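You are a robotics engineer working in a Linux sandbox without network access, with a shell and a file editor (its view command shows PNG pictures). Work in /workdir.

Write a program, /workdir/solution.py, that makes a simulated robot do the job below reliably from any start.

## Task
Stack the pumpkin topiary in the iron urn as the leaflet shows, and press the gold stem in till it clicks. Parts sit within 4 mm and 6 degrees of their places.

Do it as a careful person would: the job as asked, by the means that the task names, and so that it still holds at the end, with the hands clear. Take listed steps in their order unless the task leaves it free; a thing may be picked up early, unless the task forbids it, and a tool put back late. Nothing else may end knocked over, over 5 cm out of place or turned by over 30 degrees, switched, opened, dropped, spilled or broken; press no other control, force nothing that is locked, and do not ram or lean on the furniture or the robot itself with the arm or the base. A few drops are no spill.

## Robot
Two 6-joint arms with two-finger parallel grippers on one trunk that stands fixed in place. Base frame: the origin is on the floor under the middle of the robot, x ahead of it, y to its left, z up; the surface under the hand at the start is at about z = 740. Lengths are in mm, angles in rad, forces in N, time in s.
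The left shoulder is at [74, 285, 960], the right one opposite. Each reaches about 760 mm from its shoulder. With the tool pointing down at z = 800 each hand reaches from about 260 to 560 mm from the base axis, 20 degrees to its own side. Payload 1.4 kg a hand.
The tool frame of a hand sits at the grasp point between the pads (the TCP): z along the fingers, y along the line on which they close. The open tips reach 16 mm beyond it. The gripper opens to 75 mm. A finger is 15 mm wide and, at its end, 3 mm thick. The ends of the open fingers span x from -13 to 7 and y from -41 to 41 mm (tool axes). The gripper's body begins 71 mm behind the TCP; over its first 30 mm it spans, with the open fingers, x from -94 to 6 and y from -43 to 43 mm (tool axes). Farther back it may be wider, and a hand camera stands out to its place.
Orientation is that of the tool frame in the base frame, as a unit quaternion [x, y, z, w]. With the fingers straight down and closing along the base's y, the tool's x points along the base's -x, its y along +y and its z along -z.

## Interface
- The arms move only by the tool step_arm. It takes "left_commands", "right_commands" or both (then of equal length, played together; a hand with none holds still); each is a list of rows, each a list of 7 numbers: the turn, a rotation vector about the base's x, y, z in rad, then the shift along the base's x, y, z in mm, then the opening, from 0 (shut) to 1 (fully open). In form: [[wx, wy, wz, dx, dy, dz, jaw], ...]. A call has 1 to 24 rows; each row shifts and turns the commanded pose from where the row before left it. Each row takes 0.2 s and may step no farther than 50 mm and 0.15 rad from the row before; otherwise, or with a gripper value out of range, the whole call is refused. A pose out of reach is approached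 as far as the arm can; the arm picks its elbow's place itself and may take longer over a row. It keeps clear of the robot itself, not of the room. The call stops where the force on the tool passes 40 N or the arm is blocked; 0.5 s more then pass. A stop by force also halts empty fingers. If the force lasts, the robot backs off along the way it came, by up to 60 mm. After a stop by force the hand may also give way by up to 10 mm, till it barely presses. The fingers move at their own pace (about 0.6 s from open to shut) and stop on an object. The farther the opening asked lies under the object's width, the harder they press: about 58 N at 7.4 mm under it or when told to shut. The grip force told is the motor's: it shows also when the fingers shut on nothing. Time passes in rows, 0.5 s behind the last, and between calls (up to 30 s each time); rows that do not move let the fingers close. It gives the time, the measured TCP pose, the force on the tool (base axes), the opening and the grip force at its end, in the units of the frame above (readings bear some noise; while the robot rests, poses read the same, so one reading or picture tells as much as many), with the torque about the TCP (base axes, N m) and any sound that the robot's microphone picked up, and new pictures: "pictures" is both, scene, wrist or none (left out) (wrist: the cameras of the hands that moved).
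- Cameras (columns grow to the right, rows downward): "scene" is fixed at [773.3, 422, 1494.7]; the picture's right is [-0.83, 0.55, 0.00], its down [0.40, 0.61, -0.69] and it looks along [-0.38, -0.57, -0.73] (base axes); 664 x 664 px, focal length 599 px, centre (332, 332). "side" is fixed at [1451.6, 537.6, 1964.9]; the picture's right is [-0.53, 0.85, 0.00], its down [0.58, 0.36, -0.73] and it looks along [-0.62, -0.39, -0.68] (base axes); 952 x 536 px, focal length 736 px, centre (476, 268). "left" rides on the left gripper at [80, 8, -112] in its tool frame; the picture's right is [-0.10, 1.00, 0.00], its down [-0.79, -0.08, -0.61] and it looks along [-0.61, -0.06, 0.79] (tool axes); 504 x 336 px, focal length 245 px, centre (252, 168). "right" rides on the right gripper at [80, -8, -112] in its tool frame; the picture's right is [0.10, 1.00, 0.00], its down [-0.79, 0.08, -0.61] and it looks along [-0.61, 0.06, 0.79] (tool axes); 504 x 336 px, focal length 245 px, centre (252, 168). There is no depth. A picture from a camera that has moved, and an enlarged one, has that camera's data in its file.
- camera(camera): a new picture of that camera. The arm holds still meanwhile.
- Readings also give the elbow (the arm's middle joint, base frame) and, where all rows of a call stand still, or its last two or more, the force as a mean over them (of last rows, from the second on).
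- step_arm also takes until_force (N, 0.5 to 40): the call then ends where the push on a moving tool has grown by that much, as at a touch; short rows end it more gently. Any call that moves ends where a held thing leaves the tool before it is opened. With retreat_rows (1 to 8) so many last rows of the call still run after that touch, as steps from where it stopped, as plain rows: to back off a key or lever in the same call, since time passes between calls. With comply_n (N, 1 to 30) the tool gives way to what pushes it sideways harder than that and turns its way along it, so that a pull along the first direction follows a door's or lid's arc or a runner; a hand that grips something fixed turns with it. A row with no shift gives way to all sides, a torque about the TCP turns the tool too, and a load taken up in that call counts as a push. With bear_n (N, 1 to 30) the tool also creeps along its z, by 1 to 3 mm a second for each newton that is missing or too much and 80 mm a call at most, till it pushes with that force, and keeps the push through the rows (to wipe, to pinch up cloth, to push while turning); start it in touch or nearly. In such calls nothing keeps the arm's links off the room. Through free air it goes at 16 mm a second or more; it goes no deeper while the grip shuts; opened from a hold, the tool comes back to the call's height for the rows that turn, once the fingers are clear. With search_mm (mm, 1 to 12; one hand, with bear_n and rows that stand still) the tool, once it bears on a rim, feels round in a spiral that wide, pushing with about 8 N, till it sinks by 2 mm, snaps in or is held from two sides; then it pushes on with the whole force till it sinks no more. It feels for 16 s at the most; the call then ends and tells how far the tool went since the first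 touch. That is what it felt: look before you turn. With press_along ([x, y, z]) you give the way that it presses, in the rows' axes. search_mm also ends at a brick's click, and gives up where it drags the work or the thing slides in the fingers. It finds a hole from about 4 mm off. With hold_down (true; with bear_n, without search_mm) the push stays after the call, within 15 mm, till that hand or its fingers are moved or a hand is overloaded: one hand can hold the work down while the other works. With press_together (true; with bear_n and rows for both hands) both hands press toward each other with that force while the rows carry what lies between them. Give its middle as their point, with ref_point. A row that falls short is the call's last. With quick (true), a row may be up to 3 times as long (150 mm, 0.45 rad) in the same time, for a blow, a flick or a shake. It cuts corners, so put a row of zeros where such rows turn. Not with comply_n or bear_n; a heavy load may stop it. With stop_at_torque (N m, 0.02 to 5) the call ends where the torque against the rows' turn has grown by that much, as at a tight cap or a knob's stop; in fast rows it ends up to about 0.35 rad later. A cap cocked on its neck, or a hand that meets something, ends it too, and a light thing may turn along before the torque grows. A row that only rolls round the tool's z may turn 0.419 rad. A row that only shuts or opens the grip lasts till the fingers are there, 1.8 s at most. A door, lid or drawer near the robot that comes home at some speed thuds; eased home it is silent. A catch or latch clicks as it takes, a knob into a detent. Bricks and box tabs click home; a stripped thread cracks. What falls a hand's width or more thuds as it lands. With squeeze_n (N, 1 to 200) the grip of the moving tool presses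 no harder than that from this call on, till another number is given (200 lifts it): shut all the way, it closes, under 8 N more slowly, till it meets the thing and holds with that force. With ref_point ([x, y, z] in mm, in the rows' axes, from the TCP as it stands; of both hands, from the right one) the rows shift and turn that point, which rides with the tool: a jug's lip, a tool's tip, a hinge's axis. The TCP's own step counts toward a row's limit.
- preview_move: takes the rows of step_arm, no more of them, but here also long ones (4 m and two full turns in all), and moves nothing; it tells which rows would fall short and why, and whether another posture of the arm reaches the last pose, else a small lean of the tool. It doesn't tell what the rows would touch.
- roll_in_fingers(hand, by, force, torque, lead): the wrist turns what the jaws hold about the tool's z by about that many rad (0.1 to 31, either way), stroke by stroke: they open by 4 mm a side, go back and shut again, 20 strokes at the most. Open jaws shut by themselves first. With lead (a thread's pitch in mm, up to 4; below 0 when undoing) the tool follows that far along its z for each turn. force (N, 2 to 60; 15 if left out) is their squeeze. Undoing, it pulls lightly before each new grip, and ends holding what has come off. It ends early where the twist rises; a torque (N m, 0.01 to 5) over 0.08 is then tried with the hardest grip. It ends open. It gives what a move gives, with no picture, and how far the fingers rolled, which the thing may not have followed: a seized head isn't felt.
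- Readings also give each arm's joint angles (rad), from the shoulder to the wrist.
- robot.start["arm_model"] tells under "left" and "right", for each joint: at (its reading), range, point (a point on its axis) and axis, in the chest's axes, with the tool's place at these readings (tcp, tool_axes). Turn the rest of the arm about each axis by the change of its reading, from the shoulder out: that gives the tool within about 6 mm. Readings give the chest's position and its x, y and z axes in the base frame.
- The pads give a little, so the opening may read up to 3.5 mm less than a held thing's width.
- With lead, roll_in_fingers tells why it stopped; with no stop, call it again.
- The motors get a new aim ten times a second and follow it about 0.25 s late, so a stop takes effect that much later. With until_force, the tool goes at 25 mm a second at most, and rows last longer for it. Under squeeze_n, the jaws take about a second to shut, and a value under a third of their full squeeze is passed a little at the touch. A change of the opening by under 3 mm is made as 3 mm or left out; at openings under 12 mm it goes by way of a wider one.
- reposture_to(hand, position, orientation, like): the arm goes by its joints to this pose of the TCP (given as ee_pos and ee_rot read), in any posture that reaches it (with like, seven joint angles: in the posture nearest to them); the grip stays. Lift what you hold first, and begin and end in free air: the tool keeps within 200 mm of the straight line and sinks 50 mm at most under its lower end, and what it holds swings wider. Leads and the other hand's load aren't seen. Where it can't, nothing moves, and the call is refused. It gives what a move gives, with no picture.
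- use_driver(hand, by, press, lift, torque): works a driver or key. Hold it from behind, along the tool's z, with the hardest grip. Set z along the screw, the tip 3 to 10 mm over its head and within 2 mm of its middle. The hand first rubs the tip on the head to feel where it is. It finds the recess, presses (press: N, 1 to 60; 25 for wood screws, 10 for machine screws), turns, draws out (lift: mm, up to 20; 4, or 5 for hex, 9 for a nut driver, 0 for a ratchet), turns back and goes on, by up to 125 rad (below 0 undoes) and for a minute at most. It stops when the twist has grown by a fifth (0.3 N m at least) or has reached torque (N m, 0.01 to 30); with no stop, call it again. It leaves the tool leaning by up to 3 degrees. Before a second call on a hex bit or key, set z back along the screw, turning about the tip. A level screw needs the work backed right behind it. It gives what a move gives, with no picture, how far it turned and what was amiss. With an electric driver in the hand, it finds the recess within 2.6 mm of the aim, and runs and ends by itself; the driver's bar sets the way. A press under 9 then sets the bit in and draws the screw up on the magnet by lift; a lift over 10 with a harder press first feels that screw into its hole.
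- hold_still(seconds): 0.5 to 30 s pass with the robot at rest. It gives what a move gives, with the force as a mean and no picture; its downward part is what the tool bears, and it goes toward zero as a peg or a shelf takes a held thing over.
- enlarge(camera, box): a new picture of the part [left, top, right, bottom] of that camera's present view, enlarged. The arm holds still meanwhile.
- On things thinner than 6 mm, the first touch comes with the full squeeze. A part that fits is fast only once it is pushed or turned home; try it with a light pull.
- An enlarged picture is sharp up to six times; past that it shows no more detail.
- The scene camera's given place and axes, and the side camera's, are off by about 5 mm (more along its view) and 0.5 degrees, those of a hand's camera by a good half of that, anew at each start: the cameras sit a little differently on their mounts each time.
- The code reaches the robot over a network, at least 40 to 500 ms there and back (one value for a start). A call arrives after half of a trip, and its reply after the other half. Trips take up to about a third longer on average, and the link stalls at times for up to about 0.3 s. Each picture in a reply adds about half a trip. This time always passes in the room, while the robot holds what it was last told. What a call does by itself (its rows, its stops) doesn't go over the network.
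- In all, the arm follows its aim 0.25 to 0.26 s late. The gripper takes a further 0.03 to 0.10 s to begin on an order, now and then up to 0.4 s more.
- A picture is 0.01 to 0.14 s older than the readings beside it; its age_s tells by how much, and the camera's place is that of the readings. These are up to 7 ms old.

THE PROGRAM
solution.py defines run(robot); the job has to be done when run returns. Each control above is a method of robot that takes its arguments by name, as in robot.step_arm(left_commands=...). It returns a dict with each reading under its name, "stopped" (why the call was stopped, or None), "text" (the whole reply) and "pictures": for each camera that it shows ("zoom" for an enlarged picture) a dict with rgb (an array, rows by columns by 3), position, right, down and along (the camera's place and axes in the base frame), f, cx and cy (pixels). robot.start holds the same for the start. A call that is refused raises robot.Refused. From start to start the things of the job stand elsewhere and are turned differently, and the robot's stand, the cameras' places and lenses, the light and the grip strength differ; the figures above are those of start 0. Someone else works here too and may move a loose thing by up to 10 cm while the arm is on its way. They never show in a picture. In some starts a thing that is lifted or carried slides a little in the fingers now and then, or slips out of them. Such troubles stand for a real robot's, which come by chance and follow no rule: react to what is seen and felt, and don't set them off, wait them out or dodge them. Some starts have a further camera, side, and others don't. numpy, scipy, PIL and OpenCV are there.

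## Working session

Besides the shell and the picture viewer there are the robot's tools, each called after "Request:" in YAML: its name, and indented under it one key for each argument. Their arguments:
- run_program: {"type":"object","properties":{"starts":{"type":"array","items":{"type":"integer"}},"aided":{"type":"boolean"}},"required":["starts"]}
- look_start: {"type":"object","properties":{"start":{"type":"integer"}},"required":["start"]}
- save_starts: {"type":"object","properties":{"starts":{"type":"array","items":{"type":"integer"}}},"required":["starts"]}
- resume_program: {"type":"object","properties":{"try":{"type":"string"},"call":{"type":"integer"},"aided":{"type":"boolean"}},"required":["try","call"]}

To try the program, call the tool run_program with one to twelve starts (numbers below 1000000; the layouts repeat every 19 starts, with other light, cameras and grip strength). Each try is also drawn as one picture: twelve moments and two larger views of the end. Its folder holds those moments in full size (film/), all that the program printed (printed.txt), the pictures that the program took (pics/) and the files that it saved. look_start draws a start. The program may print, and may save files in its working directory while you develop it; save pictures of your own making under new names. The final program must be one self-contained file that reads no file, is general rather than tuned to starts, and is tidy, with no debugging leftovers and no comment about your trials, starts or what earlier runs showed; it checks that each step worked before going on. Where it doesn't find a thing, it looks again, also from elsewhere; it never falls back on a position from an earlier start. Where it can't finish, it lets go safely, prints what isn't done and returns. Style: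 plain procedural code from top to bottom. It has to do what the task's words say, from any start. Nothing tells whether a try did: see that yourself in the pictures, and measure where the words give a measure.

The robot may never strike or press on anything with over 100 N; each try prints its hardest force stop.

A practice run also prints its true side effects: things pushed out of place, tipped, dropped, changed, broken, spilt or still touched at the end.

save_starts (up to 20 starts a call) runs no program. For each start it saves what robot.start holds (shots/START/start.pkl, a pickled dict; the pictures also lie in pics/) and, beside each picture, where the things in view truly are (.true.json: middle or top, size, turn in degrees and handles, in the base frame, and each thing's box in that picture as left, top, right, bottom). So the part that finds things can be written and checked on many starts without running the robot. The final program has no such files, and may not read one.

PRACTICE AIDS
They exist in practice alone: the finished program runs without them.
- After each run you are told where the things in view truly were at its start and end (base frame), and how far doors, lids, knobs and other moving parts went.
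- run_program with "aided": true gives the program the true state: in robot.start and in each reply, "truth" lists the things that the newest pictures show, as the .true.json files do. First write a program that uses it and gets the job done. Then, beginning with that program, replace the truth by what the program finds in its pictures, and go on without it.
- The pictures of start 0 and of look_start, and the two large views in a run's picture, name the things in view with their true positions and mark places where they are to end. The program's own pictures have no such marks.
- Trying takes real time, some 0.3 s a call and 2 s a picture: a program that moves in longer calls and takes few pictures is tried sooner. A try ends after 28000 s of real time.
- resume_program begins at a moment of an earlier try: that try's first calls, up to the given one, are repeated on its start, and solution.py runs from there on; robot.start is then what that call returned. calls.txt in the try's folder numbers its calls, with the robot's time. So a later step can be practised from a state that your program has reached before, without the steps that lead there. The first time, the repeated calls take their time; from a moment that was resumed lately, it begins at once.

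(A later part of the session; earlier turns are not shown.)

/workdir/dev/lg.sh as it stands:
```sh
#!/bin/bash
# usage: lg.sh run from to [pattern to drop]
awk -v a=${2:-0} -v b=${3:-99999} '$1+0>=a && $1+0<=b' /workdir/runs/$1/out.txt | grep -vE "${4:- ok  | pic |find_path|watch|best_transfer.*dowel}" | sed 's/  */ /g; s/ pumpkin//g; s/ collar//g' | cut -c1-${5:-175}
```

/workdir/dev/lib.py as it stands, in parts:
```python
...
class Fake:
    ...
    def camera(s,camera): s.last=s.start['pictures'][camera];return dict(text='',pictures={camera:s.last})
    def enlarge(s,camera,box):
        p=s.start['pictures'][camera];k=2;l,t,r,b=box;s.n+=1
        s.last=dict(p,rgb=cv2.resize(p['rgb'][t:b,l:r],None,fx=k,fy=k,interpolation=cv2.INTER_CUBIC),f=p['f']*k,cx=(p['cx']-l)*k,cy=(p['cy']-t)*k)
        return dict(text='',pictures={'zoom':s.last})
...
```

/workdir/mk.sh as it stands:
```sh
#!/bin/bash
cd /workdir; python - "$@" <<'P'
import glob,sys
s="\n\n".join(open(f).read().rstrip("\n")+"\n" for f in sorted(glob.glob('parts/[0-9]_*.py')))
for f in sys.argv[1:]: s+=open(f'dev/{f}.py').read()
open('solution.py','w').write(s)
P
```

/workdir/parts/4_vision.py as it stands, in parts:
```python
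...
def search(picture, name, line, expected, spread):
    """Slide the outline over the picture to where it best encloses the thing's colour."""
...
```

Request:
run_program:
  starts: [57,60,67,72,73,74,63,68,71,58,61,66]
  aided: true

```text
start 57: the program ran to its end; ended at 654 s after 546 calls; force stops 0; side effects: none; picture: runs/020_start57/film.png
truly, at the start (base frame, mm): iron topiary urn middle [346.0, -91.0, 789.0], turned -66.0 degrees; dowel middle [236.0, -150.0, 769.0], turned -126.0 degrees; red leaf collar middle [522.0, 20.0, 747.0], turned -96.0 degrees; large orange stacking pumpkin middle [398.0, -390.0, 766.0], turned -157.0 degrees; dowel middle [203.0, -195.0, 769.0], turned -126.0 degrees; yellow leaf collar middle [667.0, -90.0, 747.0], turned -159.0 degrees; medium white stacking pumpkin middle [419.0, -184.0, 763.0], turned 116.0 degrees; dowel middle [171.0, -239.0, 769.0], turned -126.0 degrees; brown leaf collar middle [538.0, -263.0, 747.0], turned 68.0 degrees; small green stacking pumpkin middle [254.0, -403.0, 760.0], turned 153.0 degrees; gold stem middle [348.0, -291.0, 748.0], turned 70.0 degrees; dowel holder middle [203.0, -195.0, 751.0], turned -126.0 degrees; stem rest middle [163.0, -417.0, 748.0], turned -135.0 degrees
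truly, at the end (base frame, mm): iron topiary urn middle [346.0, -91.0, 789.0], turned -66.0 degrees; dowel middle [345.0, -91.0, 969.0], turned -154.0 degrees; red leaf collar middle [345.0, -92.0, 845.0], turned -96.0 degrees; large orange stacking pumpkin middle [346.0, -91.0, 878.0], turned -118.0 degrees; dowel middle [346.0, -91.0, 844.0], turned -114.0 degrees; yellow leaf collar middle [346.0, -91.0, 911.0], turned -156.0 degrees; medium white stacking pumpkin middle [346.0, -91.0, 941.0], turned 133.0 degrees; dowel middle [346.0, -91.0, 909.0], turned -157.0 degrees; brown leaf collar middle [345.0, -91.0, 971.0], turned 84.0 degrees; small green stacking pumpkin middle [345.0, -91.0, 998.0], turned -120.0 degrees; gold stem middle [343.0, -92.0, 1031.0], turned -150.0 degrees; dowel holder middle [231.0, -196.0, 751.0], turned -125.0 degrees; stem rest middle [163.0, -417.0, 748.0], turned -135.0 degrees
The topiary is stacked and the stem has clicked in.

start 60: the program ran to its end; ended at 702 s after 652 calls; force stops 0; side effects: none; picture: runs/020_start60/film.png
truly, at the start (base frame, mm): iron topiary urn middle [632.0, 3.0, 789.0], turned -2.0 degrees; dowel middle [394.0, -146.0, 769.0], turned -90.0 degrees; red leaf collar middle [453.0, 37.0, 747.0], turned -3.0 degrees; large orange stacking pumpkin middle [497.0, -224.0, 766.0], turned -82.0 degrees; dowel middle [394.0, -201.0, 769.0], turned -90.0 degrees; yellow leaf collar middle [580.0, 405.0, 747.0], turned 34.0 degrees; medium white stacking pumpkin middle [448.0, -67.0, 763.0], turned -167.0 degrees; dowel middle [394.0, -256.0, 769.0], turned -90.0 degrees; brown leaf collar middle [541.0, 243.0, 747.0], turned 15.0 degrees; small green stacking pumpkin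 middle [530.0, -93.0, 760.0], turned -4.0 degrees; gold stem middle [609.0, -240.0, 748.0], turned 162.0 degrees; stem rest middle [510.0, -330.0, 748.0], turned -90.0 degrees; dowel holder middle [394.0, -201.0, 751.0], turned -90.0 degrees
truly, at the end (base frame, mm): iron topiary urn middle [632.0, 3.0, 789.0], turned -2.0 degrees; dowel middle [632.0, 3.0, 969.0], turned -61.0 degrees; red leaf collar middle [632.0, 3.0, 845.0], turned -4.0 degrees; large orange stacking pumpkin middle [632.0, 3.0, 878.0], turned -73.0 degrees; dowel middle [632.0, 3.0, 843.0], turned -82.0 degrees; yellow leaf collar middle [631.0, 4.0, 911.0], turned -4.0 degrees; medium white stacking pumpkin middle [632.0, 4.0, 941.0], turned -147.0 degrees; dowel middle [632.0, 3.0, 909.0], turned -84.0 degrees; brown leaf collar middle [632.0, 3.0, 971.0], turned -4.0 degrees; small green stacking pumpkin middle [631.0, 2.0, 998.0], turned 14.0 degrees; gold stem middle [629.0, 2.0, 1031.0], turned 173.0 degrees; dowel holder middle [392.0, -200.0, 751.0], turned -90.0 degrees; stem rest middle [510.0, -330.0, 748.0], turned -90.0 degrees; topiary leaflet middle [829.0, 16.0, 873.0], turned -88.0 degrees
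Not done: the stem has clicked in, but these sit askew: white pumpkin

start 67: the program ran to its end; ended at 705 s after 607 calls; force stops 0; side effects: none; picture: runs/020_start67/film.png
truly, at the start (base frame, mm): iron topiary urn middle [570.0, 2.0, 789.0], turned -84.0 degrees; dowel middle [328.0, -206.0, 769.0], turned -74.0 degrees; red leaf collar middle [374.0, 153.0, 747.0], turned -178.0 degrees; large orange stacking pumpkin middle [455.0, -180.0, 766.0], turned -121.0 degrees; dowel middle [343.0, -259.0, 769.0], turned -74.0 degrees; yellow leaf collar middle [651.0, 356.0, 747.0], turned 74.0 degrees; medium white stacking pumpkin middle [413.0, -47.0, 763.0], turned 72.0 degrees; dowel middle [358.0, -312.0, 769.0], turned -74.0 degrees; brown leaf collar middle [365.0, 348.0, 747.0], turned 146.0 degrees; small green stacking pumpkin middle [605.0, -255.0, 760.0], turned -102.0 degrees; gold stem middle [616.0, -162.0, 748.0], turned 170.0 degrees; dowel holder middle [343.0, -259.0, 751.0], turned -74.0 degrees; stem rest middle [460.0, -330.0, 748.0], turned -90.0 degrees
truly, at the end (base frame, mm): iron topiary urn middle [570.0, 2.0, 789.0], turned -84.0 degrees; dowel middle [569.0, 3.0, 969.0], turned -48.0 degrees; red leaf collar middle [569.0, 2.0, 845.0], turned 155.0 degrees; large orange stacking pumpkin middle [570.0, 3.0, 878.0], turned -119.0 degrees; dowel middle [570.0, 2.0, 844.0], turned -59.0 degrees; yellow leaf collar middle [569.0, 3.0, 911.0], turned 37.0 degrees; medium white stacking pumpkin middle [569.0, 3.0, 941.0], turned 98.0 degrees; dowel middle [569.0, 3.0, 910.0], turned -23.0 degrees; brown leaf collar middle [570.0, 2.0, 971.0], turned 156.0 degrees; small green stacking pumpkin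 middle [569.0, 2.0, 998.0], turned -67.0 degrees; gold stem middle [568.0, 4.0, 1031.0], turned 110.0 degrees; dowel holder middle [342.0, -259.0, 751.0], turned -74.0 degrees; stem rest middle [460.0, -330.0, 748.0], turned -90.0 degrees
The topiary is stacked and the stem has clicked in.

start 72: the program ran to its end; ended at 851 s after 604 calls; force stops 0; side effects: none; picture: runs/020_start72/film.png
truly, at the start (base frame, mm): iron topiary urn middle [640.0, 107.0, 789.0], turned -144.0 degrees; dowel middle [364.0, -89.0, 769.0], turned -88.0 degrees; red leaf collar middle [390.0, 216.0, 747.0], turned -98.0 degrees; large orange stacking pumpkin middle [647.0, -180.0, 766.0], turned -111.0 degrees; dowel middle [365.0, -144.0, 769.0], turned -88.0 degrees; yellow leaf collar middle [561.0, 442.0, 747.0], turned 71.0 degrees; medium white stacking pumpkin middle [390.0, 8.0, 763.0], turned 130.0 degrees; dowel middle [367.0, -199.0, 769.0], turned -88.0 degrees; brown leaf collar middle [621.0, 290.0, 747.0], turned 8.0 degrees; small green stacking pumpkin middle [507.0, 181.0, 760.0], turned 93.0 degrees; gold stem middle [515.0, 16.0, 748.0], turned -167.0 degrees; dowel holder middle [365.0, -144.0, 751.0], turned -88.0 degrees; stem rest middle [510.0, -230.0, 748.0], turned -90.0 degrees
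truly, at the end (base frame, mm): iron topiary urn middle [640.0, 107.0, 789.0], turned -144.0 degrees; dowel middle [639.0, 106.0, 969.0], turned -74.0 degrees; red leaf collar middle [639.0, 106.0, 845.0], turned -113.0 degrees; large orange stacking pumpkin middle [639.0, 106.0, 878.0], turned -86.0 degrees; dowel middle [639.0, 106.0, 843.0], turned -84.0 degrees; yellow leaf collar middle [639.0, 106.0, 911.0], turned 6.0 degrees; medium white stacking pumpkin middle [639.0, 106.0, 941.0], turned 162.0 degrees; dowel middle [639.0, 106.0, 909.0], turned -50.0 degrees; brown leaf collar middle [639.0, 107.0, 971.0], turned 6.0 degrees; small green stacking pumpkin middle [638.0, 106.0, 998.0], turned 88.0 degrees; gold stem middle [637.0, 107.0, 1031.0], turned 128.0 degrees; dowel holder middle [364.0, -143.0, 751.0], turned -89.0 degrees; stem rest middle [510.0, -230.0, 748.0], turned -90.0 degrees
The topiary is stacked and the stem has clicked in.

start 73: the program ran to its end; ended at 646 s after 554 calls; force stops 0; side effects: none; picture: runs/020_start73/film.png
truly, at the start (base frame, mm): iron topiary urn middle [481.0, -14.0, 789.0], turned 121.0 degrees; dowel middle [417.0, -135.0, 769.0], turned -103.0 degrees; red leaf collar middle [428.0, 314.0, 747.0], turned -103.0 degrees; large orange stacking pumpkin middle [672.0, -109.0, 766.0], turned -97.0 degrees; dowel middle [404.0, -189.0, 769.0], turned -103.0 degrees; yellow leaf collar middle [660.0, 364.0, 747.0], turned -157.0 degrees; medium white stacking pumpkin middle [455.0, 119.0, 763.0], turned 169.0 degrees; dowel middle [392.0, -243.0, 769.0], turned -103.0 degrees; brown leaf collar middle [649.0, 149.0, 747.0], turned -29.0 degrees; small green stacking pumpkin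 middle [647.0, 40.0, 760.0], turned 24.0 degrees; gold stem middle [464.0, -361.0, 748.0], turned 90.0 degrees; dowel holder middle [404.0, -189.0, 751.0], turned -103.0 degrees; stem rest middle [510.0, -280.0, 748.0], turned -90.0 degrees
truly, at the end (base frame, mm): iron topiary urn middle [481.0, -14.0, 789.0], turned 121.0 degrees; dowel middle [480.0, -15.0, 969.0], turned -103.0 degrees; red leaf collar middle [481.0, -14.0, 845.0], turned -120.0 degrees; large orange stacking pumpkin middle [480.0, -14.0, 878.0], turned -92.0 degrees; dowel middle [480.0, -14.0, 844.0], turned -103.0 degrees; yellow leaf collar middle [480.0, -15.0, 911.0], turned -180.0 degrees; medium white stacking pumpkin middle [480.0, -15.0, 941.0], turned 156.0 degrees; dowel middle [480.0, -15.0, 910.0], turned -103.0 degrees; brown leaf collar middle [480.0, -14.0, 971.0], turned -60.0 degrees; small green stacking pumpkin middle [480.0, -14.0, 998.0], turned 10.0 degrees; gold stem middle [478.0, -12.0, 1031.0], turned 137.0 degrees; dowel holder middle [401.0, -190.0, 751.0], turned -103.0 degrees; stem rest middle [510.0, -280.0, 748.0], turned -90.0 degrees
The topiary is stacked and the stem has clicked in.

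start 74: the program ran to its end; ended at 613 s after 543 calls; force stops 0; side effects: none; picture: runs/020_start74/film.png
truly, at the start (base frame, mm): iron topiary urn middle [559.0, 27.0, 789.0], turned -79.0 degrees; dowel middle [309.0, -139.0, 769.0], turned -106.0 degrees; red leaf collar middle [484.0, 264.0, 747.0], turned -103.0 degrees; large orange stacking pumpkin middle [483.0, -193.0, 766.0], turned -98.0 degrees; dowel middle [294.0, -191.0, 769.0], turned -106.0 degrees; yellow leaf collar middle [562.0, 480.0, 747.0], turned 176.0 degrees; medium white stacking pumpkin middle [274.0, -9.0, 763.0], turned -167.0 degrees; dowel middle [280.0, -244.0, 769.0], turned -106.0 degrees; brown leaf collar middle [341.0, 100.0, 747.0], turned -167.0 degrees; small green stacking pumpkin middle [422.0, -24.0, 760.0], turned -176.0 degrees; gold stem middle [443.0, 63.0, 748.0], turned -7.0 degrees; dowel holder middle [294.0, -191.0, 751.0], turned -106.0 degrees; stem rest middle [410.0, -280.0, 748.0], turned -90.0 degrees
truly, at the end (base frame, mm): iron topiary urn middle [559.0, 27.0, 789.0], turned -79.0 degrees; dowel middle [558.0, 26.0, 969.0], turned -79.0 degrees; red leaf collar middle [558.0, 26.0, 845.0], turned -139.0 degrees; large orange stacking pumpkin middle [559.0, 26.0, 878.0], turned -78.0 degrees; dowel middle [559.0, 26.0, 844.0], turned -81.0 degrees; yellow leaf collar middle [559.0, 25.0, 911.0], turned 100.0 degrees; medium white stacking pumpkin middle [558.0, 26.0, 941.0], turned -150.0 degrees; dowel middle [559.0, 26.0, 909.0], turned -68.0 degrees; brown leaf collar middle [559.0, 26.0, 971.0], turned -139.0 degrees; small green stacking pumpkin middle [559.0, 26.0, 998.0], turned -147.0 degrees; gold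 stem middle [558.0, 28.0, 1031.0], turned 104.0 degrees; stem rest middle [410.0, -280.0, 748.0], turned -90.0 degrees; dowel holder middle [293.0, -191.0, 751.0], turned -106.0 degrees; topiary leaflet middle [777.0, 78.0, 873.0], turned -90.0 degrees
The topiary is stacked and the stem has clicked in.

start 63: the program ran to its end; ended at 662 s after 578 calls; force stops 0; side effects: none; picture: runs/020_start63/film.png
truly, at the start (base frame, mm): iron topiary urn middle [437.0, 42.0, 789.0], turned 82.0 degrees; dowel middle [350.0, -82.0, 769.0], turned -88.0 degrees; red leaf collar middle [324.0, 215.0, 747.0], turned -118.0 degrees; large orange stacking pumpkin middle [537.0, -166.0, 766.0], turned -73.0 degrees; dowel middle [351.0, -137.0, 769.0], turned -88.0 degrees; yellow leaf collar middle [417.0, 473.0, 747.0], turned -19.0 degrees; medium white stacking pumpkin middle [321.0, -275.0, 763.0], turned 113.0 degrees; dowel middle [353.0, -192.0, 769.0], turned -88.0 degrees; brown leaf collar middle [481.0, 275.0, 747.0], turned -177.0 degrees; small green stacking pumpkin middle [438.0, -124.0, 760.0], turned -33.0 degrees; gold stem middle [612.0, -70.0, 748.0], turned 33.0 degrees; stem rest middle [410.0, -280.0, 748.0], turned -90.0 degrees; dowel holder middle [351.0, -137.0, 751.0], turned -88.0 degrees; topiary leaflet middle [710.0, 193.0, 873.0], turned -93.0 degrees
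truly, at the end (base frame, mm): iron topiary urn middle [437.0, 42.0, 789.0], turned 82.0 degrees; dowel middle [437.0, 44.0, 969.0], turned -77.0 degrees; red leaf collar middle [436.0, 43.0, 845.0], turned -97.0 degrees; large orange stacking pumpkin middle [436.0, 44.0, 878.0], turned -59.0 degrees; dowel middle [437.0, 43.0, 844.0], turned -85.0 degrees; yellow leaf collar middle [437.0, 43.0, 911.0], turned -38.0 degrees; medium white stacking pumpkin middle [437.0, 44.0, 941.0], turned 121.0 degrees; dowel middle [437.0, 44.0, 909.0], turned -76.0 degrees; brown leaf collar middle [437.0, 43.0, 971.0], turned 143.0 degrees; small green stacking pumpkin middle [437.0, 44.0, 998.0], turned -26.0 degrees; gold stem middle [437.0, 47.0, 1031.0], turned 78.0 degrees; dowel holder middle [348.0, -135.0, 751.0], turned -88.0 degrees; stem rest middle [410.0, -280.0, 748.0], turned -90.0 degrees
The topiary is stacked and the stem has clicked in.

start 68: the program ran to its end; ended at 746 s after 611 calls; force stops 0; side effects: none; picture: runs/020_start68/film.png
truly, at the start (base frame, mm): iron topiary urn middle [467.0, 272.0, 789.0], turned 143.0 degrees; dowel middle [318.0, -38.0, 769.0], turned -82.0 degrees; red leaf collar middle [367.0, 118.0, 747.0], turned 179.0 degrees; large orange stacking pumpkin middle [535.0, -238.0, 766.0], turned -92.0 degrees; dowel middle [325.0, -93.0, 769.0], turned -82.0 degrees; yellow leaf collar middle [499.0, 449.0, 747.0], turned 134.0 degrees; medium white stacking pumpkin middle [507.0, -129.0, 763.0], turned -59.0 degrees; dowel middle [332.0, -147.0, 769.0], turned -82.0 degrees; brown leaf collar middle [546.0, 55.0, 747.0], turned 118.0 degrees; small green stacking pumpkin middle [418.0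, -207.0, 760.0], turned 146.0 degrees; gold stem middle [672.0, -234.0, 748.0], turned -137.0 degrees; dowel holder middle [325.0, -93.0, 751.0], turned -82.0 degrees; stem rest middle [460.0, -280.0, 748.0], turned -90.0 degrees
truly, at the end (base frame, mm): iron topiary urn middle [467.0, 272.0, 789.0], turned 143.0 degrees; dowel middle [467.0, 272.0, 969.0], turned -75.0 degrees; red leaf collar middle [466.0, 272.0, 845.0], turned -157.0 degrees; large orange stacking pumpkin middle [466.0, 271.0, 878.0], turned -36.0 degrees; dowel middle [467.0, 272.0, 843.0], turned -71.0 degrees; yellow leaf collar middle [467.0, 272.0, 911.0], turned 143.0 degrees; medium white stacking pumpkin middle [467.0, 271.0, 941.0], turned -37.0 degrees; dowel middle [467.0, 271.0, 909.0], turned -72.0 degrees; brown leaf collar middle [467.0, 272.0, 971.0], turned 143.0 degrees; small green stacking pumpkin middle [467.0, 272.0, 998.0], turned -177.0 degrees; gold stem middle [465.0, 273.0, 1031.0], turned 159.0 degrees; dowel holder middle [323.0, -88.0, 751.0], turned -82.0 degrees; stem rest middle [460.0, -280.0, 748.0], turned -90.0 degrees
The topiary is stacked and the stem has clicked in.

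start 71: the program ran to its end; ended at 857 s after 626 calls; force stops 0; side effects: none; picture: runs/020_start71/film.png
truly, at the start (base frame, mm): iron topiary urn middle [407.0, 23.0, 789.0], turned -61.0 degrees; dowel middle [448.0, -154.0, 769.0], turned -41.0 degrees; red leaf collar middle [318.0, 142.0, 747.0], turned -41.0 degrees; large orange stacking pumpkin middle [744.0, -63.0, 766.0], turned -69.0 degrees; dowel middle [489.0, -190.0, 769.0], turned -41.0 degrees; yellow leaf collar middle [212.0, 410.0, 747.0], turned 151.0 degrees; medium white stacking pumpkin middle [585.0, -107.0, 763.0], turned 174.0 degrees; dowel middle [531.0, -226.0, 769.0], turned -41.0 degrees; brown leaf collar middle [418.0, 294.0, 747.0], turned 93.0 degrees; small green stacking pumpkin middle [524.0, 101.0, 760.0], turned -19.0 degrees; gold stem middle [637.0, -17.0, 748.0], turned 145.0 degrees; dowel holder middle [489.0, -190.0, 751.0], turned -41.0 degrees
truly, at the end (base frame, mm): iron topiary urn middle [407.0, 23.0, 789.0], turned -61.0 degrees; dowel middle [407.0, 23.0, 969.0], turned -43.0 degrees; red leaf collar middle [406.0, 22.0, 845.0], turned -62.0 degrees; large orange stacking pumpkin middle [406.0, 23.0, 878.0], turned -60.0 degrees; dowel middle [406.0, 23.0, 844.0], turned -42.0 degrees; yellow leaf collar middle [406.0, 23.0, 911.0], turned -121.0 degrees; medium white stacking pumpkin middle [407.0, 24.0, 941.0], turned -169.0 degrees; dowel middle [406.0, 23.0, 910.0], turned -45.0 degrees; brown leaf collar middle [406.0, 23.0, 971.0], turned 59.0 degrees; small green stacking pumpkin middle [407.0, 23.0, 998.0], turned -25.0 degrees; gold stem middle [406.0, 24.0, 1031.0], turned 132.0 degrees; dowel holder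 middle [488.0, -189.0, 751.0], turned -41.0 degrees
The topiary is stacked and the stem has clicked in.

start 58: the program ran to its end; ended at 832 s after 616 calls; force stops 0; side effects: none; picture: runs/020_start58/film.png
truly, at the start (base frame, mm): iron topiary urn middle [424.0, 82.0, 789.0], turned 126.0 degrees; dowel middle [396.0, -149.0, 769.0], turned -75.0 degrees; red leaf collar middle [657.0, 87.0, 747.0], turned 108.0 degrees; large orange stacking pumpkin middle [610.0, -151.0, 766.0], turned -115.0 degrees; dowel middle [410.0, -202.0, 769.0], turned -75.0 degrees; yellow leaf collar middle [559.0, 431.0, 747.0], turned 139.0 degrees; medium white stacking pumpkin middle [543.0, 71.0, 763.0], turned -81.0 degrees; dowel middle [424.0, -256.0, 769.0], turned -75.0 degrees; brown leaf collar middle [476.0, 242.0, 747.0], turned 49.0 degrees; small green stacking pumpkin middle [502.0, -91.0, 760.0], turned 175.0 degrees; gold stem middle [565.0, -29.0, 748.0], turned 161.0 degrees; dowel holder middle [410.0, -202.0, 751.0], turned -75.0 degrees; stem rest middle [510.0, -280.0, 748.0], turned -90.0 degrees
truly, at the end (base frame, mm): iron topiary urn middle [424.0, 82.0, 789.0], turned 126.0 degrees; dowel middle [425.0, 83.0, 969.0], turned -72.0 degrees; red leaf collar middle [424.0, 83.0, 845.0], turned 126.0 degrees; large orange stacking pumpkin middle [425.0, 83.0, 878.0], turned -85.0 degrees; dowel middle [425.0, 83.0, 844.0], turned -74.0 degrees; yellow leaf collar middle [425.0, 83.0, 911.0], turned 127.0 degrees; medium white stacking pumpkin middle [425.0, 83.0, 941.0], turned -94.0 degrees; dowel middle [425.0, 83.0, 909.0], turned -75.0 degrees; brown leaf collar middle [425.0, 83.0, 971.0], turned 7.0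 degrees; small green stacking pumpkin middle [424.0, 84.0, 998.0], turned -160.0 degrees; gold stem middle [422.0, 85.0, 1031.0], turned 129.0 degrees; dowel holder middle [407.0, -202.0, 751.0], turned -76.0 degrees; stem rest middle [510.0, -280.0, 748.0], turned -90.0 degrees
The topiary is stacked and the stem has clicked in.

start 61: the program ran to its end; ended at 889 s after 558 calls; force stops 0; side effects: none; picture: runs/020_start61/film.png
truly, at the start (base frame, mm): iron topiary urn middle [317.0, 115.0, 789.0], turned 155.0 degrees; dowel middle [333.0, -25.0, 769.0], turned -81.0 degrees; red leaf collar middle [354.0, 313.0, 747.0], turned 44.0 degrees; large orange stacking pumpkin middle [482.0, -148.0, 766.0], turned -75.0 degrees; dowel middle [342.0, -80.0, 769.0], turned -81.0 degrees; yellow leaf collar middle [538.0, 411.0, 747.0], turned -66.0 degrees; medium white stacking pumpkin middle [549.0, 104.0, 763.0], turned -57.0 degrees; dowel middle [350.0, -134.0, 769.0], turned -81.0 degrees; brown leaf collar middle [532.0, 256.0, 747.0], turned -49.0 degrees; small green stacking pumpkin middle [287.0, -214.0, 760.0], turned 114.0 degrees; gold stem middle [609.0, -50.0, 748.0], turned 20.0 degrees; stem rest middle [410.0, -230.0, 748.0], turned -90.0 degrees; dowel holder middle [342.0, -80.0, 751.0], turned -81.0 degrees
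truly, at the end (base frame, mm): iron topiary urn middle [317.0, 115.0, 789.0], turned 155.0 degrees; dowel middle [316.0, 115.0, 969.0], turned -76.0 degrees; red leaf collar middle [317.0, 114.0, 845.0], turned 6.0 degrees; large orange stacking pumpkin middle [316.0, 114.0, 878.0], turned -42.0 degrees; dowel middle [317.0, 114.0, 843.0], turned -77.0 degrees; yellow leaf collar middle [317.0, 116.0, 911.0], turned -54.0 degrees; medium white stacking pumpkin middle [317.0, 115.0, 941.0], turned -78.0 degrees; dowel middle [316.0, 115.0, 909.0], turned -77.0 degrees; brown leaf collar middle [317.0, 115.0, 971.0], turned -54.0 degrees; small green stacking pumpkin middle [315.0, 115.0, 998.0], turned 138.0 degrees; gold stem middle [315.0, 117.0, 1031.0], turned 92.0 degrees; dowel holder middle [340.0, -77.0, 751.0], turned -81.0 degrees
The topiary is stacked and the stem has clicked in.

start 66: the program ran to its end; ended at 668 s after 544 calls; force stops 0; side effects: none; picture: runs/020_start66/film.png
truly, at the start (base frame, mm): iron topiary urn middle [377.0, 9.0, 789.0], turned 78.0 degrees; dowel middle [270.0, -110.0, 769.0], turned -115.0 degrees; red leaf collar middle [281.0, 331.0, 747.0], turned -37.0 degrees; large orange stacking pumpkin middle [369.0, -195.0, 766.0], turned -113.0 degrees; dowel middle [246.0, -160.0, 769.0], turned -115.0 degrees; yellow leaf collar middle [509.0, 358.0, 747.0], turned 150.0 degrees; medium white stacking pumpkin middle [537.0, 87.0, 763.0], turned -20.0 degrees; dowel middle [222.0, -210.0, 769.0], turned -115.0 degrees; brown leaf collar middle [267.0, 150.0, 747.0], turned 157.0 degrees; small green stacking pumpkin middle [409.0, 201.0, 760.0], turned -155.0 degrees; gold stem middle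 [491.0, -59.0, 748.0], turned 167.0 degrees; dowel holder middle [246.0, -160.0, 751.0], turned -115.0 degrees; stem rest middle [360.0, -280.0, 748.0], turned -90.0 degrees
truly, at the end (base frame, mm): iron topiary urn middle [377.0, 9.0, 789.0], turned 78.0 degrees; dowel middle [377.0, 9.0, 969.0], turned -113.0 degrees; red leaf collar middle [377.0, 8.0, 845.0], turned -72.0 degrees; large orange stacking pumpkin middle [376.0, 9.0, 878.0], turned -117.0 degrees; dowel middle [377.0, 9.0, 843.0], turned -113.0 degrees; yellow leaf collar middle [377.0, 9.0, 911.0], turned 108.0 degrees; medium white stacking pumpkin middle [376.0, 8.0, 941.0], turned -11.0 degrees; dowel middle [376.0, 9.0, 910.0], turned -55.0 degrees; brown leaf collar middle [376.0, 9.0, 971.0], turned 168.0 degrees; small green stacking pumpkin middle [377.0, 9.0, 998.0], turned -152.0 degrees; gold stem middle [375.0, 9.0, 1031.0], turned -178.0 degrees; dowel holder middle [244.0, -160.0, 751.0], turned -116.0 degrees; stem rest middle [360.0, -280.0, 748.0], turned -90.0 degrees
The topiary is stacked and the stem has clicked in.
```

```bash
cd /workdir; python dev/sum.py 020 300; grep -c NOSIDE runs/020*/out.txt | tr '\n' ' '; grep "misfit white" runs/020_start60/out.txt | cut -c1-170; grep -h "cpu" runs/020*/out.txt | sed 's/.*cpu//' | tr '\n' ' '
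```

```text
start57 |mid pick!39 |red find_again@121 pick!121 |ora |sec |yel |whi |thi |bro |gre |gol
start58 |mid |red |ora |sec |yel |whi |thi |bro |gre find_again@613 pick!613 |gol lay_down@722
start60 |mid |red |ora |sec |yel line!296 |whi line!378 |thi misfit0.68@458 |bro |gre |gol misfit0.69@684 misfit1.08@701
start61 |mid |red |ora <topped in row 2 (right hand): the held thing left@216> lost@223 line!223 lost@223 insert!223 put_aside@223 lost@224 find_again@231 |sec |yel find_again@386 pick!386 |whi |thi |bro |gre |gol lay_down@767 misfit0.62@873
start63 |mid again@83 |red |ora |sec |yel |whi |thi |bro |gre |gol lay_down@554
start66 |mid |red |ora |sec |yel |whi |thi |bro |gre |gol lay_down@567
start67 |mid |red |ora |sec |yel |whi |thi |bro |gre |gol lay_down@596
start68 |mid |red |ora |sec |yel |whi |thi |bro |gre |gol lay_down@632
start71 |mid |red |ora pick!179 lay_down@224 |sec |yel |whi |thi |bro |gre |gol lay_down@735
start72 |mid |red |ora |sec |yel |whi |thi |bro |gre |gol
start73 |mid |red |ora |sec |yel |whi |thi |bro |gre |gol misfit0.83@645
start74 |mid |red |ora |sec |yel |whi |thi |bro |gre |gol misfit0.68@612
runs/020_start57/out.txt:0 runs/020_start58/out.txt:1 runs/020_start60/out.txt:1 runs/020_start61/out.txt:0 runs/020_start63/out.txt:0 runs/020_start66/out.txt:0 runs/020_start67/out.txt:0 runs/020_start68/out.txt:0 runs/020_start71/out.txt:1 runs/020_start72/out.txt:1 runs/020_start73/out.txt:1 runs/020_start74/out.txt:1  404.4    - misfit white pumpkin 178 = 0.30 P[ -0.9   0.8 177.9]/0/35 e[-4.7  3.   0.2] t0/0 
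 701.7  - misfit white pumpkin 178 = 1.08 P[ -3.3   2.5 177.5]/6/55 e[-5.2  3.  -0.3] t6/0 
 33.656879769  43.939051184  41.436184145  48.156813269  44.446652768  43.846262428  41.310843643  43.130612034  53.22621601  38.163127982  28.042356318  31.789071729 
```

```bash
cd /workdir; grep " white pumpkin .*sup" runs/020_start60/out.txt | awk '$1>395' | grep " ok " | sed 's/  */ /g; s/white pumpkin//' | awk 'NR%2==0' | cut -c1-100; dev/lg.sh 020_start57 15 42 " ok  |find_path|watch" 170 | tail -14
```

```text
 401.1 ok  + sup 0.58 col 0.69 sur 1.3 sh 1.00 e[-4.7 3. 0.2] t0/0
 433.8 ok  sup 0.61 col 0.61 sur 1.0 sh 1.00 e[-4.7 3.1 0.1] t0/0
 441.8 ok  + sup 0.60 col 0.61 sur 2.0 sh 1.00 e[-4.8 2.9 0.1] t0/0
 453.6 ok  + sup 0.57 col 0.75 sur 1.6 sh 0.79 e[-5.3 2.5 0.3] t0/0
 484.6 ok  sup 0.63 col 0.64 sur 2.5 sh 0.62 e[-5.5 2.3 0.3] t0/0
 487.1 ok  sup 0.63 col 0.54 sur 2.2 sh 0.61 e[-5.5 2.3 0.4] t0/0
 541.9 ok  + sup 0.53 col 0.61 sur 1.6 sh 0.39 e[-5.8 2.3 0.3] t0/0
 559.7 ok  + sup 0.56 col 0.49 sur 1.1 sh 0.39 e[-5.9 2.2 0.4] t0/0
 568.6 ok  + sup 0.53 col 0.45 sur 0.5 sh 0.34 e[-5.9 2.2 0.3] t0/0
 582.5 ok  + sup 0.64 col 0.41 sur 9.0 sh 0.34 e[-4.7 3. 0.9] t2/0
 585.2 ok  + sup 0.62 col 0.39 sur 2.9 sh 0.34 e[-4.6 3.4 1. ] t3/0
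 608.0 ok  + sup 0.46 col 0.70 sur 9.0 sh 0.51 e[-5.1 3.6 0.6] t5/0
 650.6 ok  sup 0.71 col 0.66 sur 1.4 sh 0.26 e[-5.3 2.5 -0.2] t5/0
 684.2 ok  sup 0.68 col 0.58 sur 1.8 sh 0.27 e[-5.1 2.7 -0.4] t6/1
 701.7 ok  + sup 0.49 col 0.47 sur 4.6 sh 0.49 e[-5.4 3.3 -0.3] t6/0
 701.7 ok  sup 0.77 col 0.37 sur 3.5 sh 0.82 e[-5.2 3. -0.3] t6/0
 26.3 - choose_front = None 
 26.3 > add_part middle dowel 79.50
 26.3 - best_transfer middle dowel (arr(18, 4, 4), arr(18,)) 18.30 = (0.47, right, P[ 0.6 -1.1 40.4]/175/117, None) 
 26.3 > pick right middle dowel P[ 0.6 -1.1 40.4]/175/117
 29.0 - set_jaw right 27.80 = None tcp [ 236.7 -278.1 990.1] F [-0.2, -0.1, 0.2] open 28.3 
 34.5 - travel right [ 0.46 0.02 2.44 0.72 0.02 -0.6 ] = True tcp [ 207. -192.1 835.8] F [-0.5, -0.2, 0.2] open 28.3 
 34.5 pic 25 right [94, 0, 393, 199]
 34.5 NO third dowel + sup 0.36 col 1.00 sur 6.1 sh 0.65 e[-0.3 1.7 0.5] t0/0
 35.7 - reach right P[ 205. -190.2 834.3]/175/171 4 = True miss [ 0.2 0.4 0.2 -0.1 0.1 0.1] 
 37.3 - reach right P[ 203.2 -189.7 806.3]/175/171 2 = True miss [-0. 0.1 -0.1 0.1 -0.5 0.1] 
 37.3 pic 28 right [178, 83, 327, 182]
 37.3 NO middle dowel + sup 0.36 col 0.96 sur 8.4 sh 0.46 e[-0.3 5.7 0.4] t0/0
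 39.1 - reach right P[ 205.6 -190.2 834.3]/175/171 3 = True miss [ 2.5 1.1 2.2 0.3 -0.2 0. ] 
 39.1 < pick = False 
```

```bash
cd /workdir; dev/lg.sh 020_start60 283 298 "find_path|watch| ok  (red|ora|urn|whi|gre|gol|bro|dow|ste)" 150 | tail -22; echo; dev/lg.sh 020_start60 368 379 "find_path|watch| ok  (red|ora|urn|yel|gre|gol|bro|dow|ste)" 150 | tail -14; echo;  dev/lg.sh 020_start71 160 180 "find_path|watch| ok  (red|urn|yel|gre|gol|bro|dow|ste|whi)" 170 | tail -12
```

```text
 285.3 ok yellow + sup 0.56 col 0.76 sur 4.2 sh 0.84 e[-4.4 3.2 -0.4] t1/1
 285.3 ok second dowel sup 0.82 col 0.89 sur 1.6 sh 0.61 e[-4.5 3.5 -0.4] t0/0
 285.3 - cross_check left yellow second dowel = [2, 2] 
 288.2 - reach left P[622.6 10.3 966. ]/131/145 2 = True miss [-0.1 0. -2.9 0.2 0.2 0.1] 
 288.2 pic 248 left [104, 0, 397, 195]
 288.2 ok yellow + sup 0.56 col 0.73 sur 0.0 sh 0.93 e[-3.8 4.3 -1.3] t0/1
 288.2 ok second dowel sup 0.90 col 0.99 sur 2.1 sh 0.62 e[-4.5 3.6 -0.5] t0/0
 288.2 pic 249 right [213, 68, 310, 133]
 288.2 ok yellow + sup 0.54 col 0.79 sur 1.3 sh 0.85 e[-3.5 3.9 -0.6] t0/1
 288.2 ok second dowel sup 0.84 col 0.92 sur 1.2 sh 0.61 e[-4.5 3.7 -0.4] t0/0
 288.2 - cross_check left yellow second dowel = [2, 2] 
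 296.4 - reach left P[622.2 10.7 957.1]/131/145 1 = False miss [-0.9 1. -5.5 0.3 0.4 0. ] 
 296.4 < line_up = None 
 296.4 > line_up left yellow 164
 297.6 - reach left P[622.2 10.7 966.1]/131/145 2 = True miss [ 0. -0.5 -3.1 0.1 0.3 -0. ] 
 297.6 pic 260 left [105, 0, 396, 194]
 297.6 ok yellow + sup 0.57 col 0.73 sur 0.0 sh 0.93 e[-3.1 3. -1.3] t0/1
 297.6 ok second dowel sup 0.95 col 0.99 sur 0.3 sh 0.62 e[-4.5 3.7 -0.4] t0/0
 297.6 pic 261 right [213, 68, 310, 133]
 297.6 ok yellow + sup 0.56 col 0.77 sur 1.1 sh 0.85 e[-3.4 3.3 -0.9] t0/1
 297.6 ok second dowel sup 0.84 col 0.94 sur 0.9 sh 0.61 e[-4.5 3.8 -0.3] t0/0
 297.6 - cross_check left yellow second dowel = [2, 2] 

 369.4 - reach left P[625. 8.9 963.3]/134/149 0.60 = False miss [-1. 0.7 -6.1 0.3 0.6 0.1] 
 369.4 > line_up left white 178
 370.6 - reach left P[624.1 10. 973.6]/131/150 2 = True miss [-0.6 1. -1.2 -0.3 0.2 -0.3] 
 370.6 pic 335 left [60, 0, 437, 251]
 370.6 ok white sup 0.80 col 0.50 sur 0.2 sh 0.97 e[-3.6 3.8 -0.3] t1/1
 370.6 ok second dowel sup 0.94 col 0.95 sur 0.6 sh 0.36 e[-3.7 4.5 -1.2] t1/2
 370.6 pic 336 right [207, 68, 322, 144]
 370.6 ok white + sup 0.52 col 0.71 sur 2.7 sh 0.63 e[-3.5 3.9 -0.5] t2/1
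 370.6 ok second dowel sup 0.80 col 0.85 sur 1.3 sh 0.37 e[-3.7 4.6 -1.2] t0/2
 370.6 - cross_check left white second dowel = [2, 2] 
 378.6 - reach left P[624.8 9.3 965. ]/133/149 1 = False miss [ 0.1 -1.3 5.4 -0.2 -0.6 -0.1] 
 378.6 < line_up = None 
 378.6 > line_up left white 178

 164.1 - travel right [0.32 1.29 0.72 0.04 0.18 0.33] = True tcp [740.5 -72.1 837.7] F [-0.2, -0.3, 1.0] open 74.5 
 164.1 pic 116 right [151, 0, 467, 211]
 164.1 ok orange sup 0.74 col 0.91 sur 8.9 sh 0.61 e[-1.2 -7.8 0. ] t0/0
 165.6 - reach right P[739.1 -72.7 828.9]/119/-121 4 = True miss [ 0.3 -0.9 1.3 -0.2 -0.1 -0. ] 
 167.3 - reach right P[739.1 -72.7 799.4]/119/-121 2 = True miss [-0.6 0.2 -2.1 -0.1 0.1 0.3] 
 167.3 pic 119 right [143, 0, 418, 183]
 167.3 ok orange sup 0.73 col 0.70 sur 6.2 sh 1.00 e[-0.9 -7.7 -0. ] t0/0
 176.9 - reach right P[739.4 -72.5 769.8]/119/-121 = False miss [-3.9 0.3 -9.4 -0.2 0.9 0.1] 
 179.9 - reach right P[739.4 -72.5 828.8]/119/-121 3 = True miss [-0.1 0. 1.4 0.1 -0.3 0.1] 
 179.9 < pick = False 
```

```bash
cd /workdir; sed -n '249,259p' runs/020_start60/calls.txt | cut -c1-330; echo; sed -n '120,130p' runs/020_start71/calls.txt | cut -c1-330
```

```text
249 288.5 s enlarge
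250 289.9 s step_arm
251 290.7 s step_arm
252 291.5 s step_arm
253 292.5 s step_arm
254 293.3 s step_arm
255 294.1 s step_arm
256 294.8 s step_arm
257 295.6 s step_arm
258 296.4 s step_arm
259 297.6 s step_arm

120 169.4 s step_arm
121 170.3 s step_arm
122 171.2 s step_arm
123 172.2 s step_arm
124 173.1 s step_arm
125 174.1 s step_arm
126 175.0 s step_arm
127 176.0 s step_arm
128 176.9 s step_arm
129 179.0 s step_arm
130 179.9 s step_arm
```

```bash
cd /workdir; cat dev/mkx.sh; cat dev/xp.py | cut -c1-220; grep -h "\- reach" runs/020*/out.txt | python3 -c "
import sys,re,numpy as np
R=[]
for l in sys.stdin:
    m=re.search(r'P\[(.*?)\]\S* (\S*) ?= (\w+) miss \[(.*?)\]',l)
    if m: R.append((float(m[2] or .7),m[3]=='True',*map(float,m[4].split()[:3]),*map(float,m[1].split())))
R=np.array(R)
for t in np.unique(R[:,0]):
    r=R[R[:,0]==t]; e=np.linalg.norm(r[:,2:5]*(1,1,.6),axis=1); print(t,len(r),'fail',(r[:,1]==0).sum(),'over tol',(e>t+.1).sum(),np.percentile(e,[50,90,99]).round(1))
print(R[R[:,1]==0].round(1))
"
```

```text
#!/bin/bash
cd /workdir; ./mk.sh xp; python - "$1" <<'Q'
import sys
s=open('solution.py').read().replace('EXPERIMENT',sys.argv[1].replace('\n','\n    ')); open('solution.py','w').write(s)
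Q


np.set_printoptions(precision=2, suppress=True, linewidth=220)
def run(robot):
    now.update(robot.start, robot=robot, clicked=False)
    hand = 'left'; now[hand + ' jaw'] = 0
    joints = read_joints(hand); links = link_frames(joints); p0 = read_pose(hand)
    arms = carry(links[6], [(0, 0, 10)]) - links[:6, :3, 3]
    per = -np.cross(joint_axes(links), arms)[:, Z] / JOINT_STIFFNESS
    def go(a, b, n=1, **o):
        T = [link_frames(joints + f * per)[6] for f in np.linspace(a, b, n + 1)]
        rows = [np.r_[gap(x, y)[3:], gap(x, y)[:3], 0].tolist() for x, y in zip(T, T[1:])]
        t = now['time']; r = robot.step_arm(left_commands=rows, **o); now.update(r)
        print('%.1f' % b, 'dt %.2f' % (now['time'] - t), gap(links[6], T[-1])[:3].round(), 'F', now[hand + '_ft_force'], (gap(p0, read_pose(hand)) * [1, 1, 1, 57, 57, 57]).round(1), r['stopped'], re.findall('heard.*', r[
        return r['stopped'] or 'heard' in r['text']
    EXPERIMENT
0.6 247 fail 6 over tol 47 [0.5 1.3 3.8]
0.7 130 fail 1 over tol 31 [0.6 1.7 2.2]
1.0 132 fail 2 over tol 9 [0.7 1.  3.1]
1.5 36 fail 1 over tol 1 [ 0.9  1.4 17.4]
2.0 298 fail 1 over tol 1 [1.2 1.8 2. ]
3.0 260 fail 2 over tol 1 [1.5 2.6 3. ]
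4.0 131 fail 0 over tol 0 [2.3 3.3 4. ]
[[ 2.0000e+00  0.0000e+00  2.6300e+01  1.9000e+00 -4.0000e-01  2.3020e+02
  -1.9310e+02  7.8710e+02]
 [ 1.5000e+00  0.0000e+00 -2.4700e+01 -2.0000e-01  1.3500e+01  2.0390e+02
  -1.9490e+02  8.0760e+02]
 [ 6.0000e-01  0.0000e+00 -5.0000e-01 -1.7000e+00 -3.3000e+00  4.2920e+02
   7.2700e+01  9.0040e+02]
 [ 1.0000e+00  0.0000e+00 -9.0000e-01  1.0000e+00 -5.5000e+00  6.2220e+02
   1.0700e+01  9.5710e+02]
 [ 6.0000e-01  0.0000e+00 -1.0000e+00  7.0000e-01 -6.1000e+00  6.2500e+02
   8.9000e+00  9.6330e+02]
 [ 1.0000e+00  0.0000e+00  1.0000e-01 -1.3000e+00  5.4000e+00  6.2480e+02
   9.3000e+00  9.6500e+02]
 [ 6.0000e-01  0.0000e+00  4.0000e-01 -8.0000e-01  1.0200e+01  6.2330e+02
   8.6000e+00  1.0201e+03]
 [ 6.0000e-01  0.0000e+00 -2.0000e-01 -1.3000e+00  4.2000e+00  6.2210e+02
   7.4000e+00  1.0203e+03]
 [ 3.0000e+00  0.0000e+00 -2.1000e+00 -0.0000e+00 -2.6000e+00  4.8000e+02
  -1.4130e+02  8.2970e+02]
 [ 6.0000e-01  0.0000e+00 -6.0000e-01  2.1000e+00  5.4000e+00  4.6340e+02
   2.6720e+02  9.0050e+02]
 [ 7.0000e-01  0.0000e+00 -3.9000e+00  3.0000e-01 -9.4000e+00  7.3940e+02
  -7.2500e+01  7.6980e+02]
 [ 3.0000e+00  0.0000e+00  8.7000e+00  2.9000e+00  2.5200e+01  7.4140e+02
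  -7.5500e+01  8.2820e+02]
 [ 6.0000e-01  0.0000e+00 -1.8000e+00  2.0000e-01 -5.6000e+00  6.3080e+02
   1.0800e+02  8.8000e+02]]
```

```bash
cd /workdir; dev/lg.sh 020_start57 39 75 " ok  |find_path|watch" 190 | head -24; grep -l "741.4 " runs/020*/out.txt; grep -h -B6 -A3 "P\[ *741.4 " runs/020*/out.txt | grep -v " ok " | cut -c1-170
```

```text
 39.1 - reach right P[ 205.6 -190.2 834.3]/175/171 3 = True miss [ 2.5 1.1 2.2 0.3 -0.2 0. ] 
 39.1 < pick = False 
 44.5 - travel right [-0.37 -0.58 2.34 1.2 0.78 1.3 ] = True tcp [ 241.1 -272.4 977.9] F [0.2, 0.4, 0.7] open 28.3 
 44.5 - best_transfer middle dowel (arr(18, 4, 4), arr(18,)) 18.30 = (0.92, right, P[ 0.3 -1.9 40.3]/170/99, None) 
 44.5 > pick right middle dowel P[ 0.3 -1.9 40.3]/170/99
 44.5 - set_jaw right 27.80 = None tcp [ 241.1 -272.4 977.9] F [0.2, 0.4, 0.7] open 28.3 
 51.7 - travel right [ 0.35 0.06 2.45 0.71 0.1 -0.8 ] = True tcp [ 208.6 -191.7 834.9] F [0.2, -0.8, -0.5] open 28.3 
 51.7 pic 33 right [127, 23, 373, 187]
 51.7 NO third dowel + sup 0.40 col 1.00 sur 8.7 sh 0.74 e[-0.9 5.4 0.5] t0/0
 51.7 NO second dowel + sup 0.19 col 1.00 sur 9.1 sh 0.59 e[-0.3 5.8 0.4] t0/0
 51.7 - reach right P[ 206.5 -193. 833.9]/170/153 4 = True miss [-2.1 -1.4 -2.7 0.2 0. -0.1] 
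 53.5 - reach right P[ 203.2 -190.7 806.2]/170/153 2 = True miss [-0.3 0.3 -0.7 0.3 0.2 -0. ] 
 53.5 pic 35 right [178, 85, 326, 184]
 53.5 NO middle dowel + sup 0.31 col 1.00 sur 20.0 sh 0.50 e[-1.1 4.1 0.4] t1/0
 60.7 - reach right P[ 203.4 -192.1 786.2]/170/153 = True miss [ 0.5 -0. -0.8 -0.1 -0.1 0.1] 
 62.7 - set_jaw right 0 = None tcp [ 200.2 -193.1 787.1] F [2.1, -1.3, 15.0] open 8.7 
 65.5 - reach right P[ 230.2 -193.1 787.1]/170/153 2 = False miss [26.3 1.9 -0.4 -0.2 -5. -0.6] 
 66.8 - reach right P[ 203.9 -194.9 807.6]/165/153 1.50 = False miss [-24.7 -0.2 13.5 0.5 5.9 0.1] 
 70.4 - reach right P[ 209.5 -197.2 834.8]/165/153 3 = True miss [ 0.1 -0.1 -0. -0.1 0. -0. ] 
 70.4 < pick = True 
 70.4 > insert right middle dowel 79.50
 70.4 > line_up right middle dowel 79.50
 74.5 - travel right [ 0.51 0.58 1.48 1.19 0.09 -0.8 ] = True tcp [342.6 -88.5 894.2] F [-1.1, -1.2, 0.9] open 8.7 
runs/020_start71/out.txt
 201.8      - reach right P[739.6 -72.2 829. ]/122/-104 4 = True miss [ 0.8 -1.  -0.5 -0.1 -0.3 -0.3] 
 209.4      - reach right P[739.6 -72.2 799.5]/122/-104 2 = True miss [ 0.4  0.9 -0.7 -0.1  0.   0.1] 
 209.4      pic 142 right [155, 12, 422, 190]
 219.1      - reach right P[741.9 -75.  770. ]/122/-105 = True miss [ 0.6  1.1  0.4  0.1 -0.6  0. ] 
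 221.0      - set_jaw right 0 = None tcp [741.4 -75.5 769.2] F [-3.2, -0.4, 0.9] open 62.9 
 224.7      - reach right P[741.4 -75.5 828.2]/122/-106 3 = False miss [ 8.7  2.9 25.2  1.  -3.  -0.1] 
 224.7    < pick = True  
 224.7    > lay_down right orange pumpkin P[561.8 188.2 740. ]/0/69
 224.7      - find_path right [ 0.77  1.25  0.87 -0.02  0.26  0.65] True = ([0.34 1.37 0.59 0.2  0.11 0.56], [0.72 1.24 0.8  0.11 0.21 0.65], [ 0.77  1.25  0.87 -0.02  0.
```

```bash
cd /workdir; grep -h "set_jaw .* 0 =" runs/020*/out.txt | sed 's/.*tcp//' | awk '{gsub(/[\[\],]/," "); f=sqrt($5*$5+$6*$6+$7*$7); if (f>4) print f, $0}'; awk '$2>=53 && $2<=71' runs/020_start57/calls.txt | tr '\n' ';'
cat > dev/xr.py <<'P'


def run(robot):
    from PIL import Image
    print(robot.start['right_ft_force'], robot.start['right_ft_torque'], robot.start['right_ee_pos'], robot.start['right_joint angles'])
    for cam, box in (('scene', [340, 150, 480, 290]), ('side', [430, 200, 590, 290]), ('left', None), ('right', None)):
        r = robot.enlarge(camera=cam, box=box) if box else robot.camera(camera=cam)
    r = robot.camera(camera='scene'); r = robot.camera(camera='side')
P
./mk.sh xr
```

```text
15.202    200.2 -193.1  787.1  F  2.1  -1.3  15.0  open 8.7 
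5.44794   424.1 271.9 758.5  F  -0.6  0.4  5.4  open 10.1 
34 53.5 s step_arm;35 53.6 s enlarge;36 55.1 s step_arm;37 55.9 s step_arm;38 56.7 s step_arm;39 57.5 s step_arm;40 58.3 s step_arm;41 59.1 s step_arm;42 59.9 s step_arm;43 60.7 s step_arm;44 62.7 s step_arm;45 63.9 s step_arm;46 65.5 s step_arm;47 66.8 s step_arm;48 68.8 s step_arm;49 69.6 s step_arm;50 70.4 s step_arm;
```

Request:
resume_program:
  try: "020_start57"
  call: 43
  aided: true

```text
start 57: the program ran to its end; ended at 62 s after 6 calls; force stops 0; side effects: tp holder is still touched; picture: runs/021_start57/film.png
truly, at the start (base frame, mm): iron topiary urn middle [346.0, -91.0, 789.0], turned -66.0 degrees; dowel middle [236.0, -150.0, 769.0], turned -126.0 degrees; red leaf collar middle [522.0, 20.0, 747.0], turned -96.0 degrees; large orange stacking pumpkin middle [398.0, -390.0, 766.0], turned -157.0 degrees; dowel middle [203.0, -195.0, 769.0], turned -126.0 degrees; yellow leaf collar middle [667.0, -90.0, 747.0], turned -159.0 degrees; medium white stacking pumpkin middle [419.0, -184.0, 763.0], turned 116.0 degrees; dowel middle [171.0, -239.0, 769.0], turned -126.0 degrees; brown leaf collar middle [538.0, -263.0, 747.0], turned 68.0 degrees; small green stacking pumpkin middle [254.0, -403.0, 760.0], turned 153.0 degrees; gold stem middle [348.0, -291.0, 748.0], turned 70.0 degrees; dowel holder middle [203.0, -195.0, 751.0], turned -126.0 degrees; stem rest middle [163.0, -417.0, 748.0], turned -135.0 degrees
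truly, at the end (base frame, mm): iron topiary urn middle [346.0, -91.0, 789.0], turned -66.0 degrees; dowel middle [235.0, -150.0, 769.0], turned -126.0 degrees; red leaf collar middle [522.0, 20.0, 747.0], turned -96.0 degrees; large orange stacking pumpkin middle [398.0, -390.0, 766.0], turned -157.0 degrees; dowel middle [203.0, -195.0, 769.0], turned -126.0 degrees; yellow leaf collar middle [667.0, -90.0, 747.0], turned -159.0 degrees; medium white stacking pumpkin middle [419.0, -184.0, 763.0], turned 116.0 degrees; dowel middle [171.0, -239.0, 769.0], turned -126.0 degrees; brown leaf collar middle [538.0, -263.0, 747.0], turned 68.0 degrees; small green stacking pumpkin middle [254.0, -403.0, 760.0], turned 153.0 degrees; gold stem middle [348.0, -291.0, 748.0], turned 70.0 degrees; dowel holder middle [203.0, -195.0, 751.0], turned -126.0 degrees; stem rest middle [163.0, -417.0, 748.0], turned -135.0 degrees
[2.8, -0.4, 15.2] [-0.28, 0.03, -0.01] [208.5, -192.9, 776.1] [0.354, 0.237, 0.0, 2.539, 0.443, 1.466, 0.805]
```

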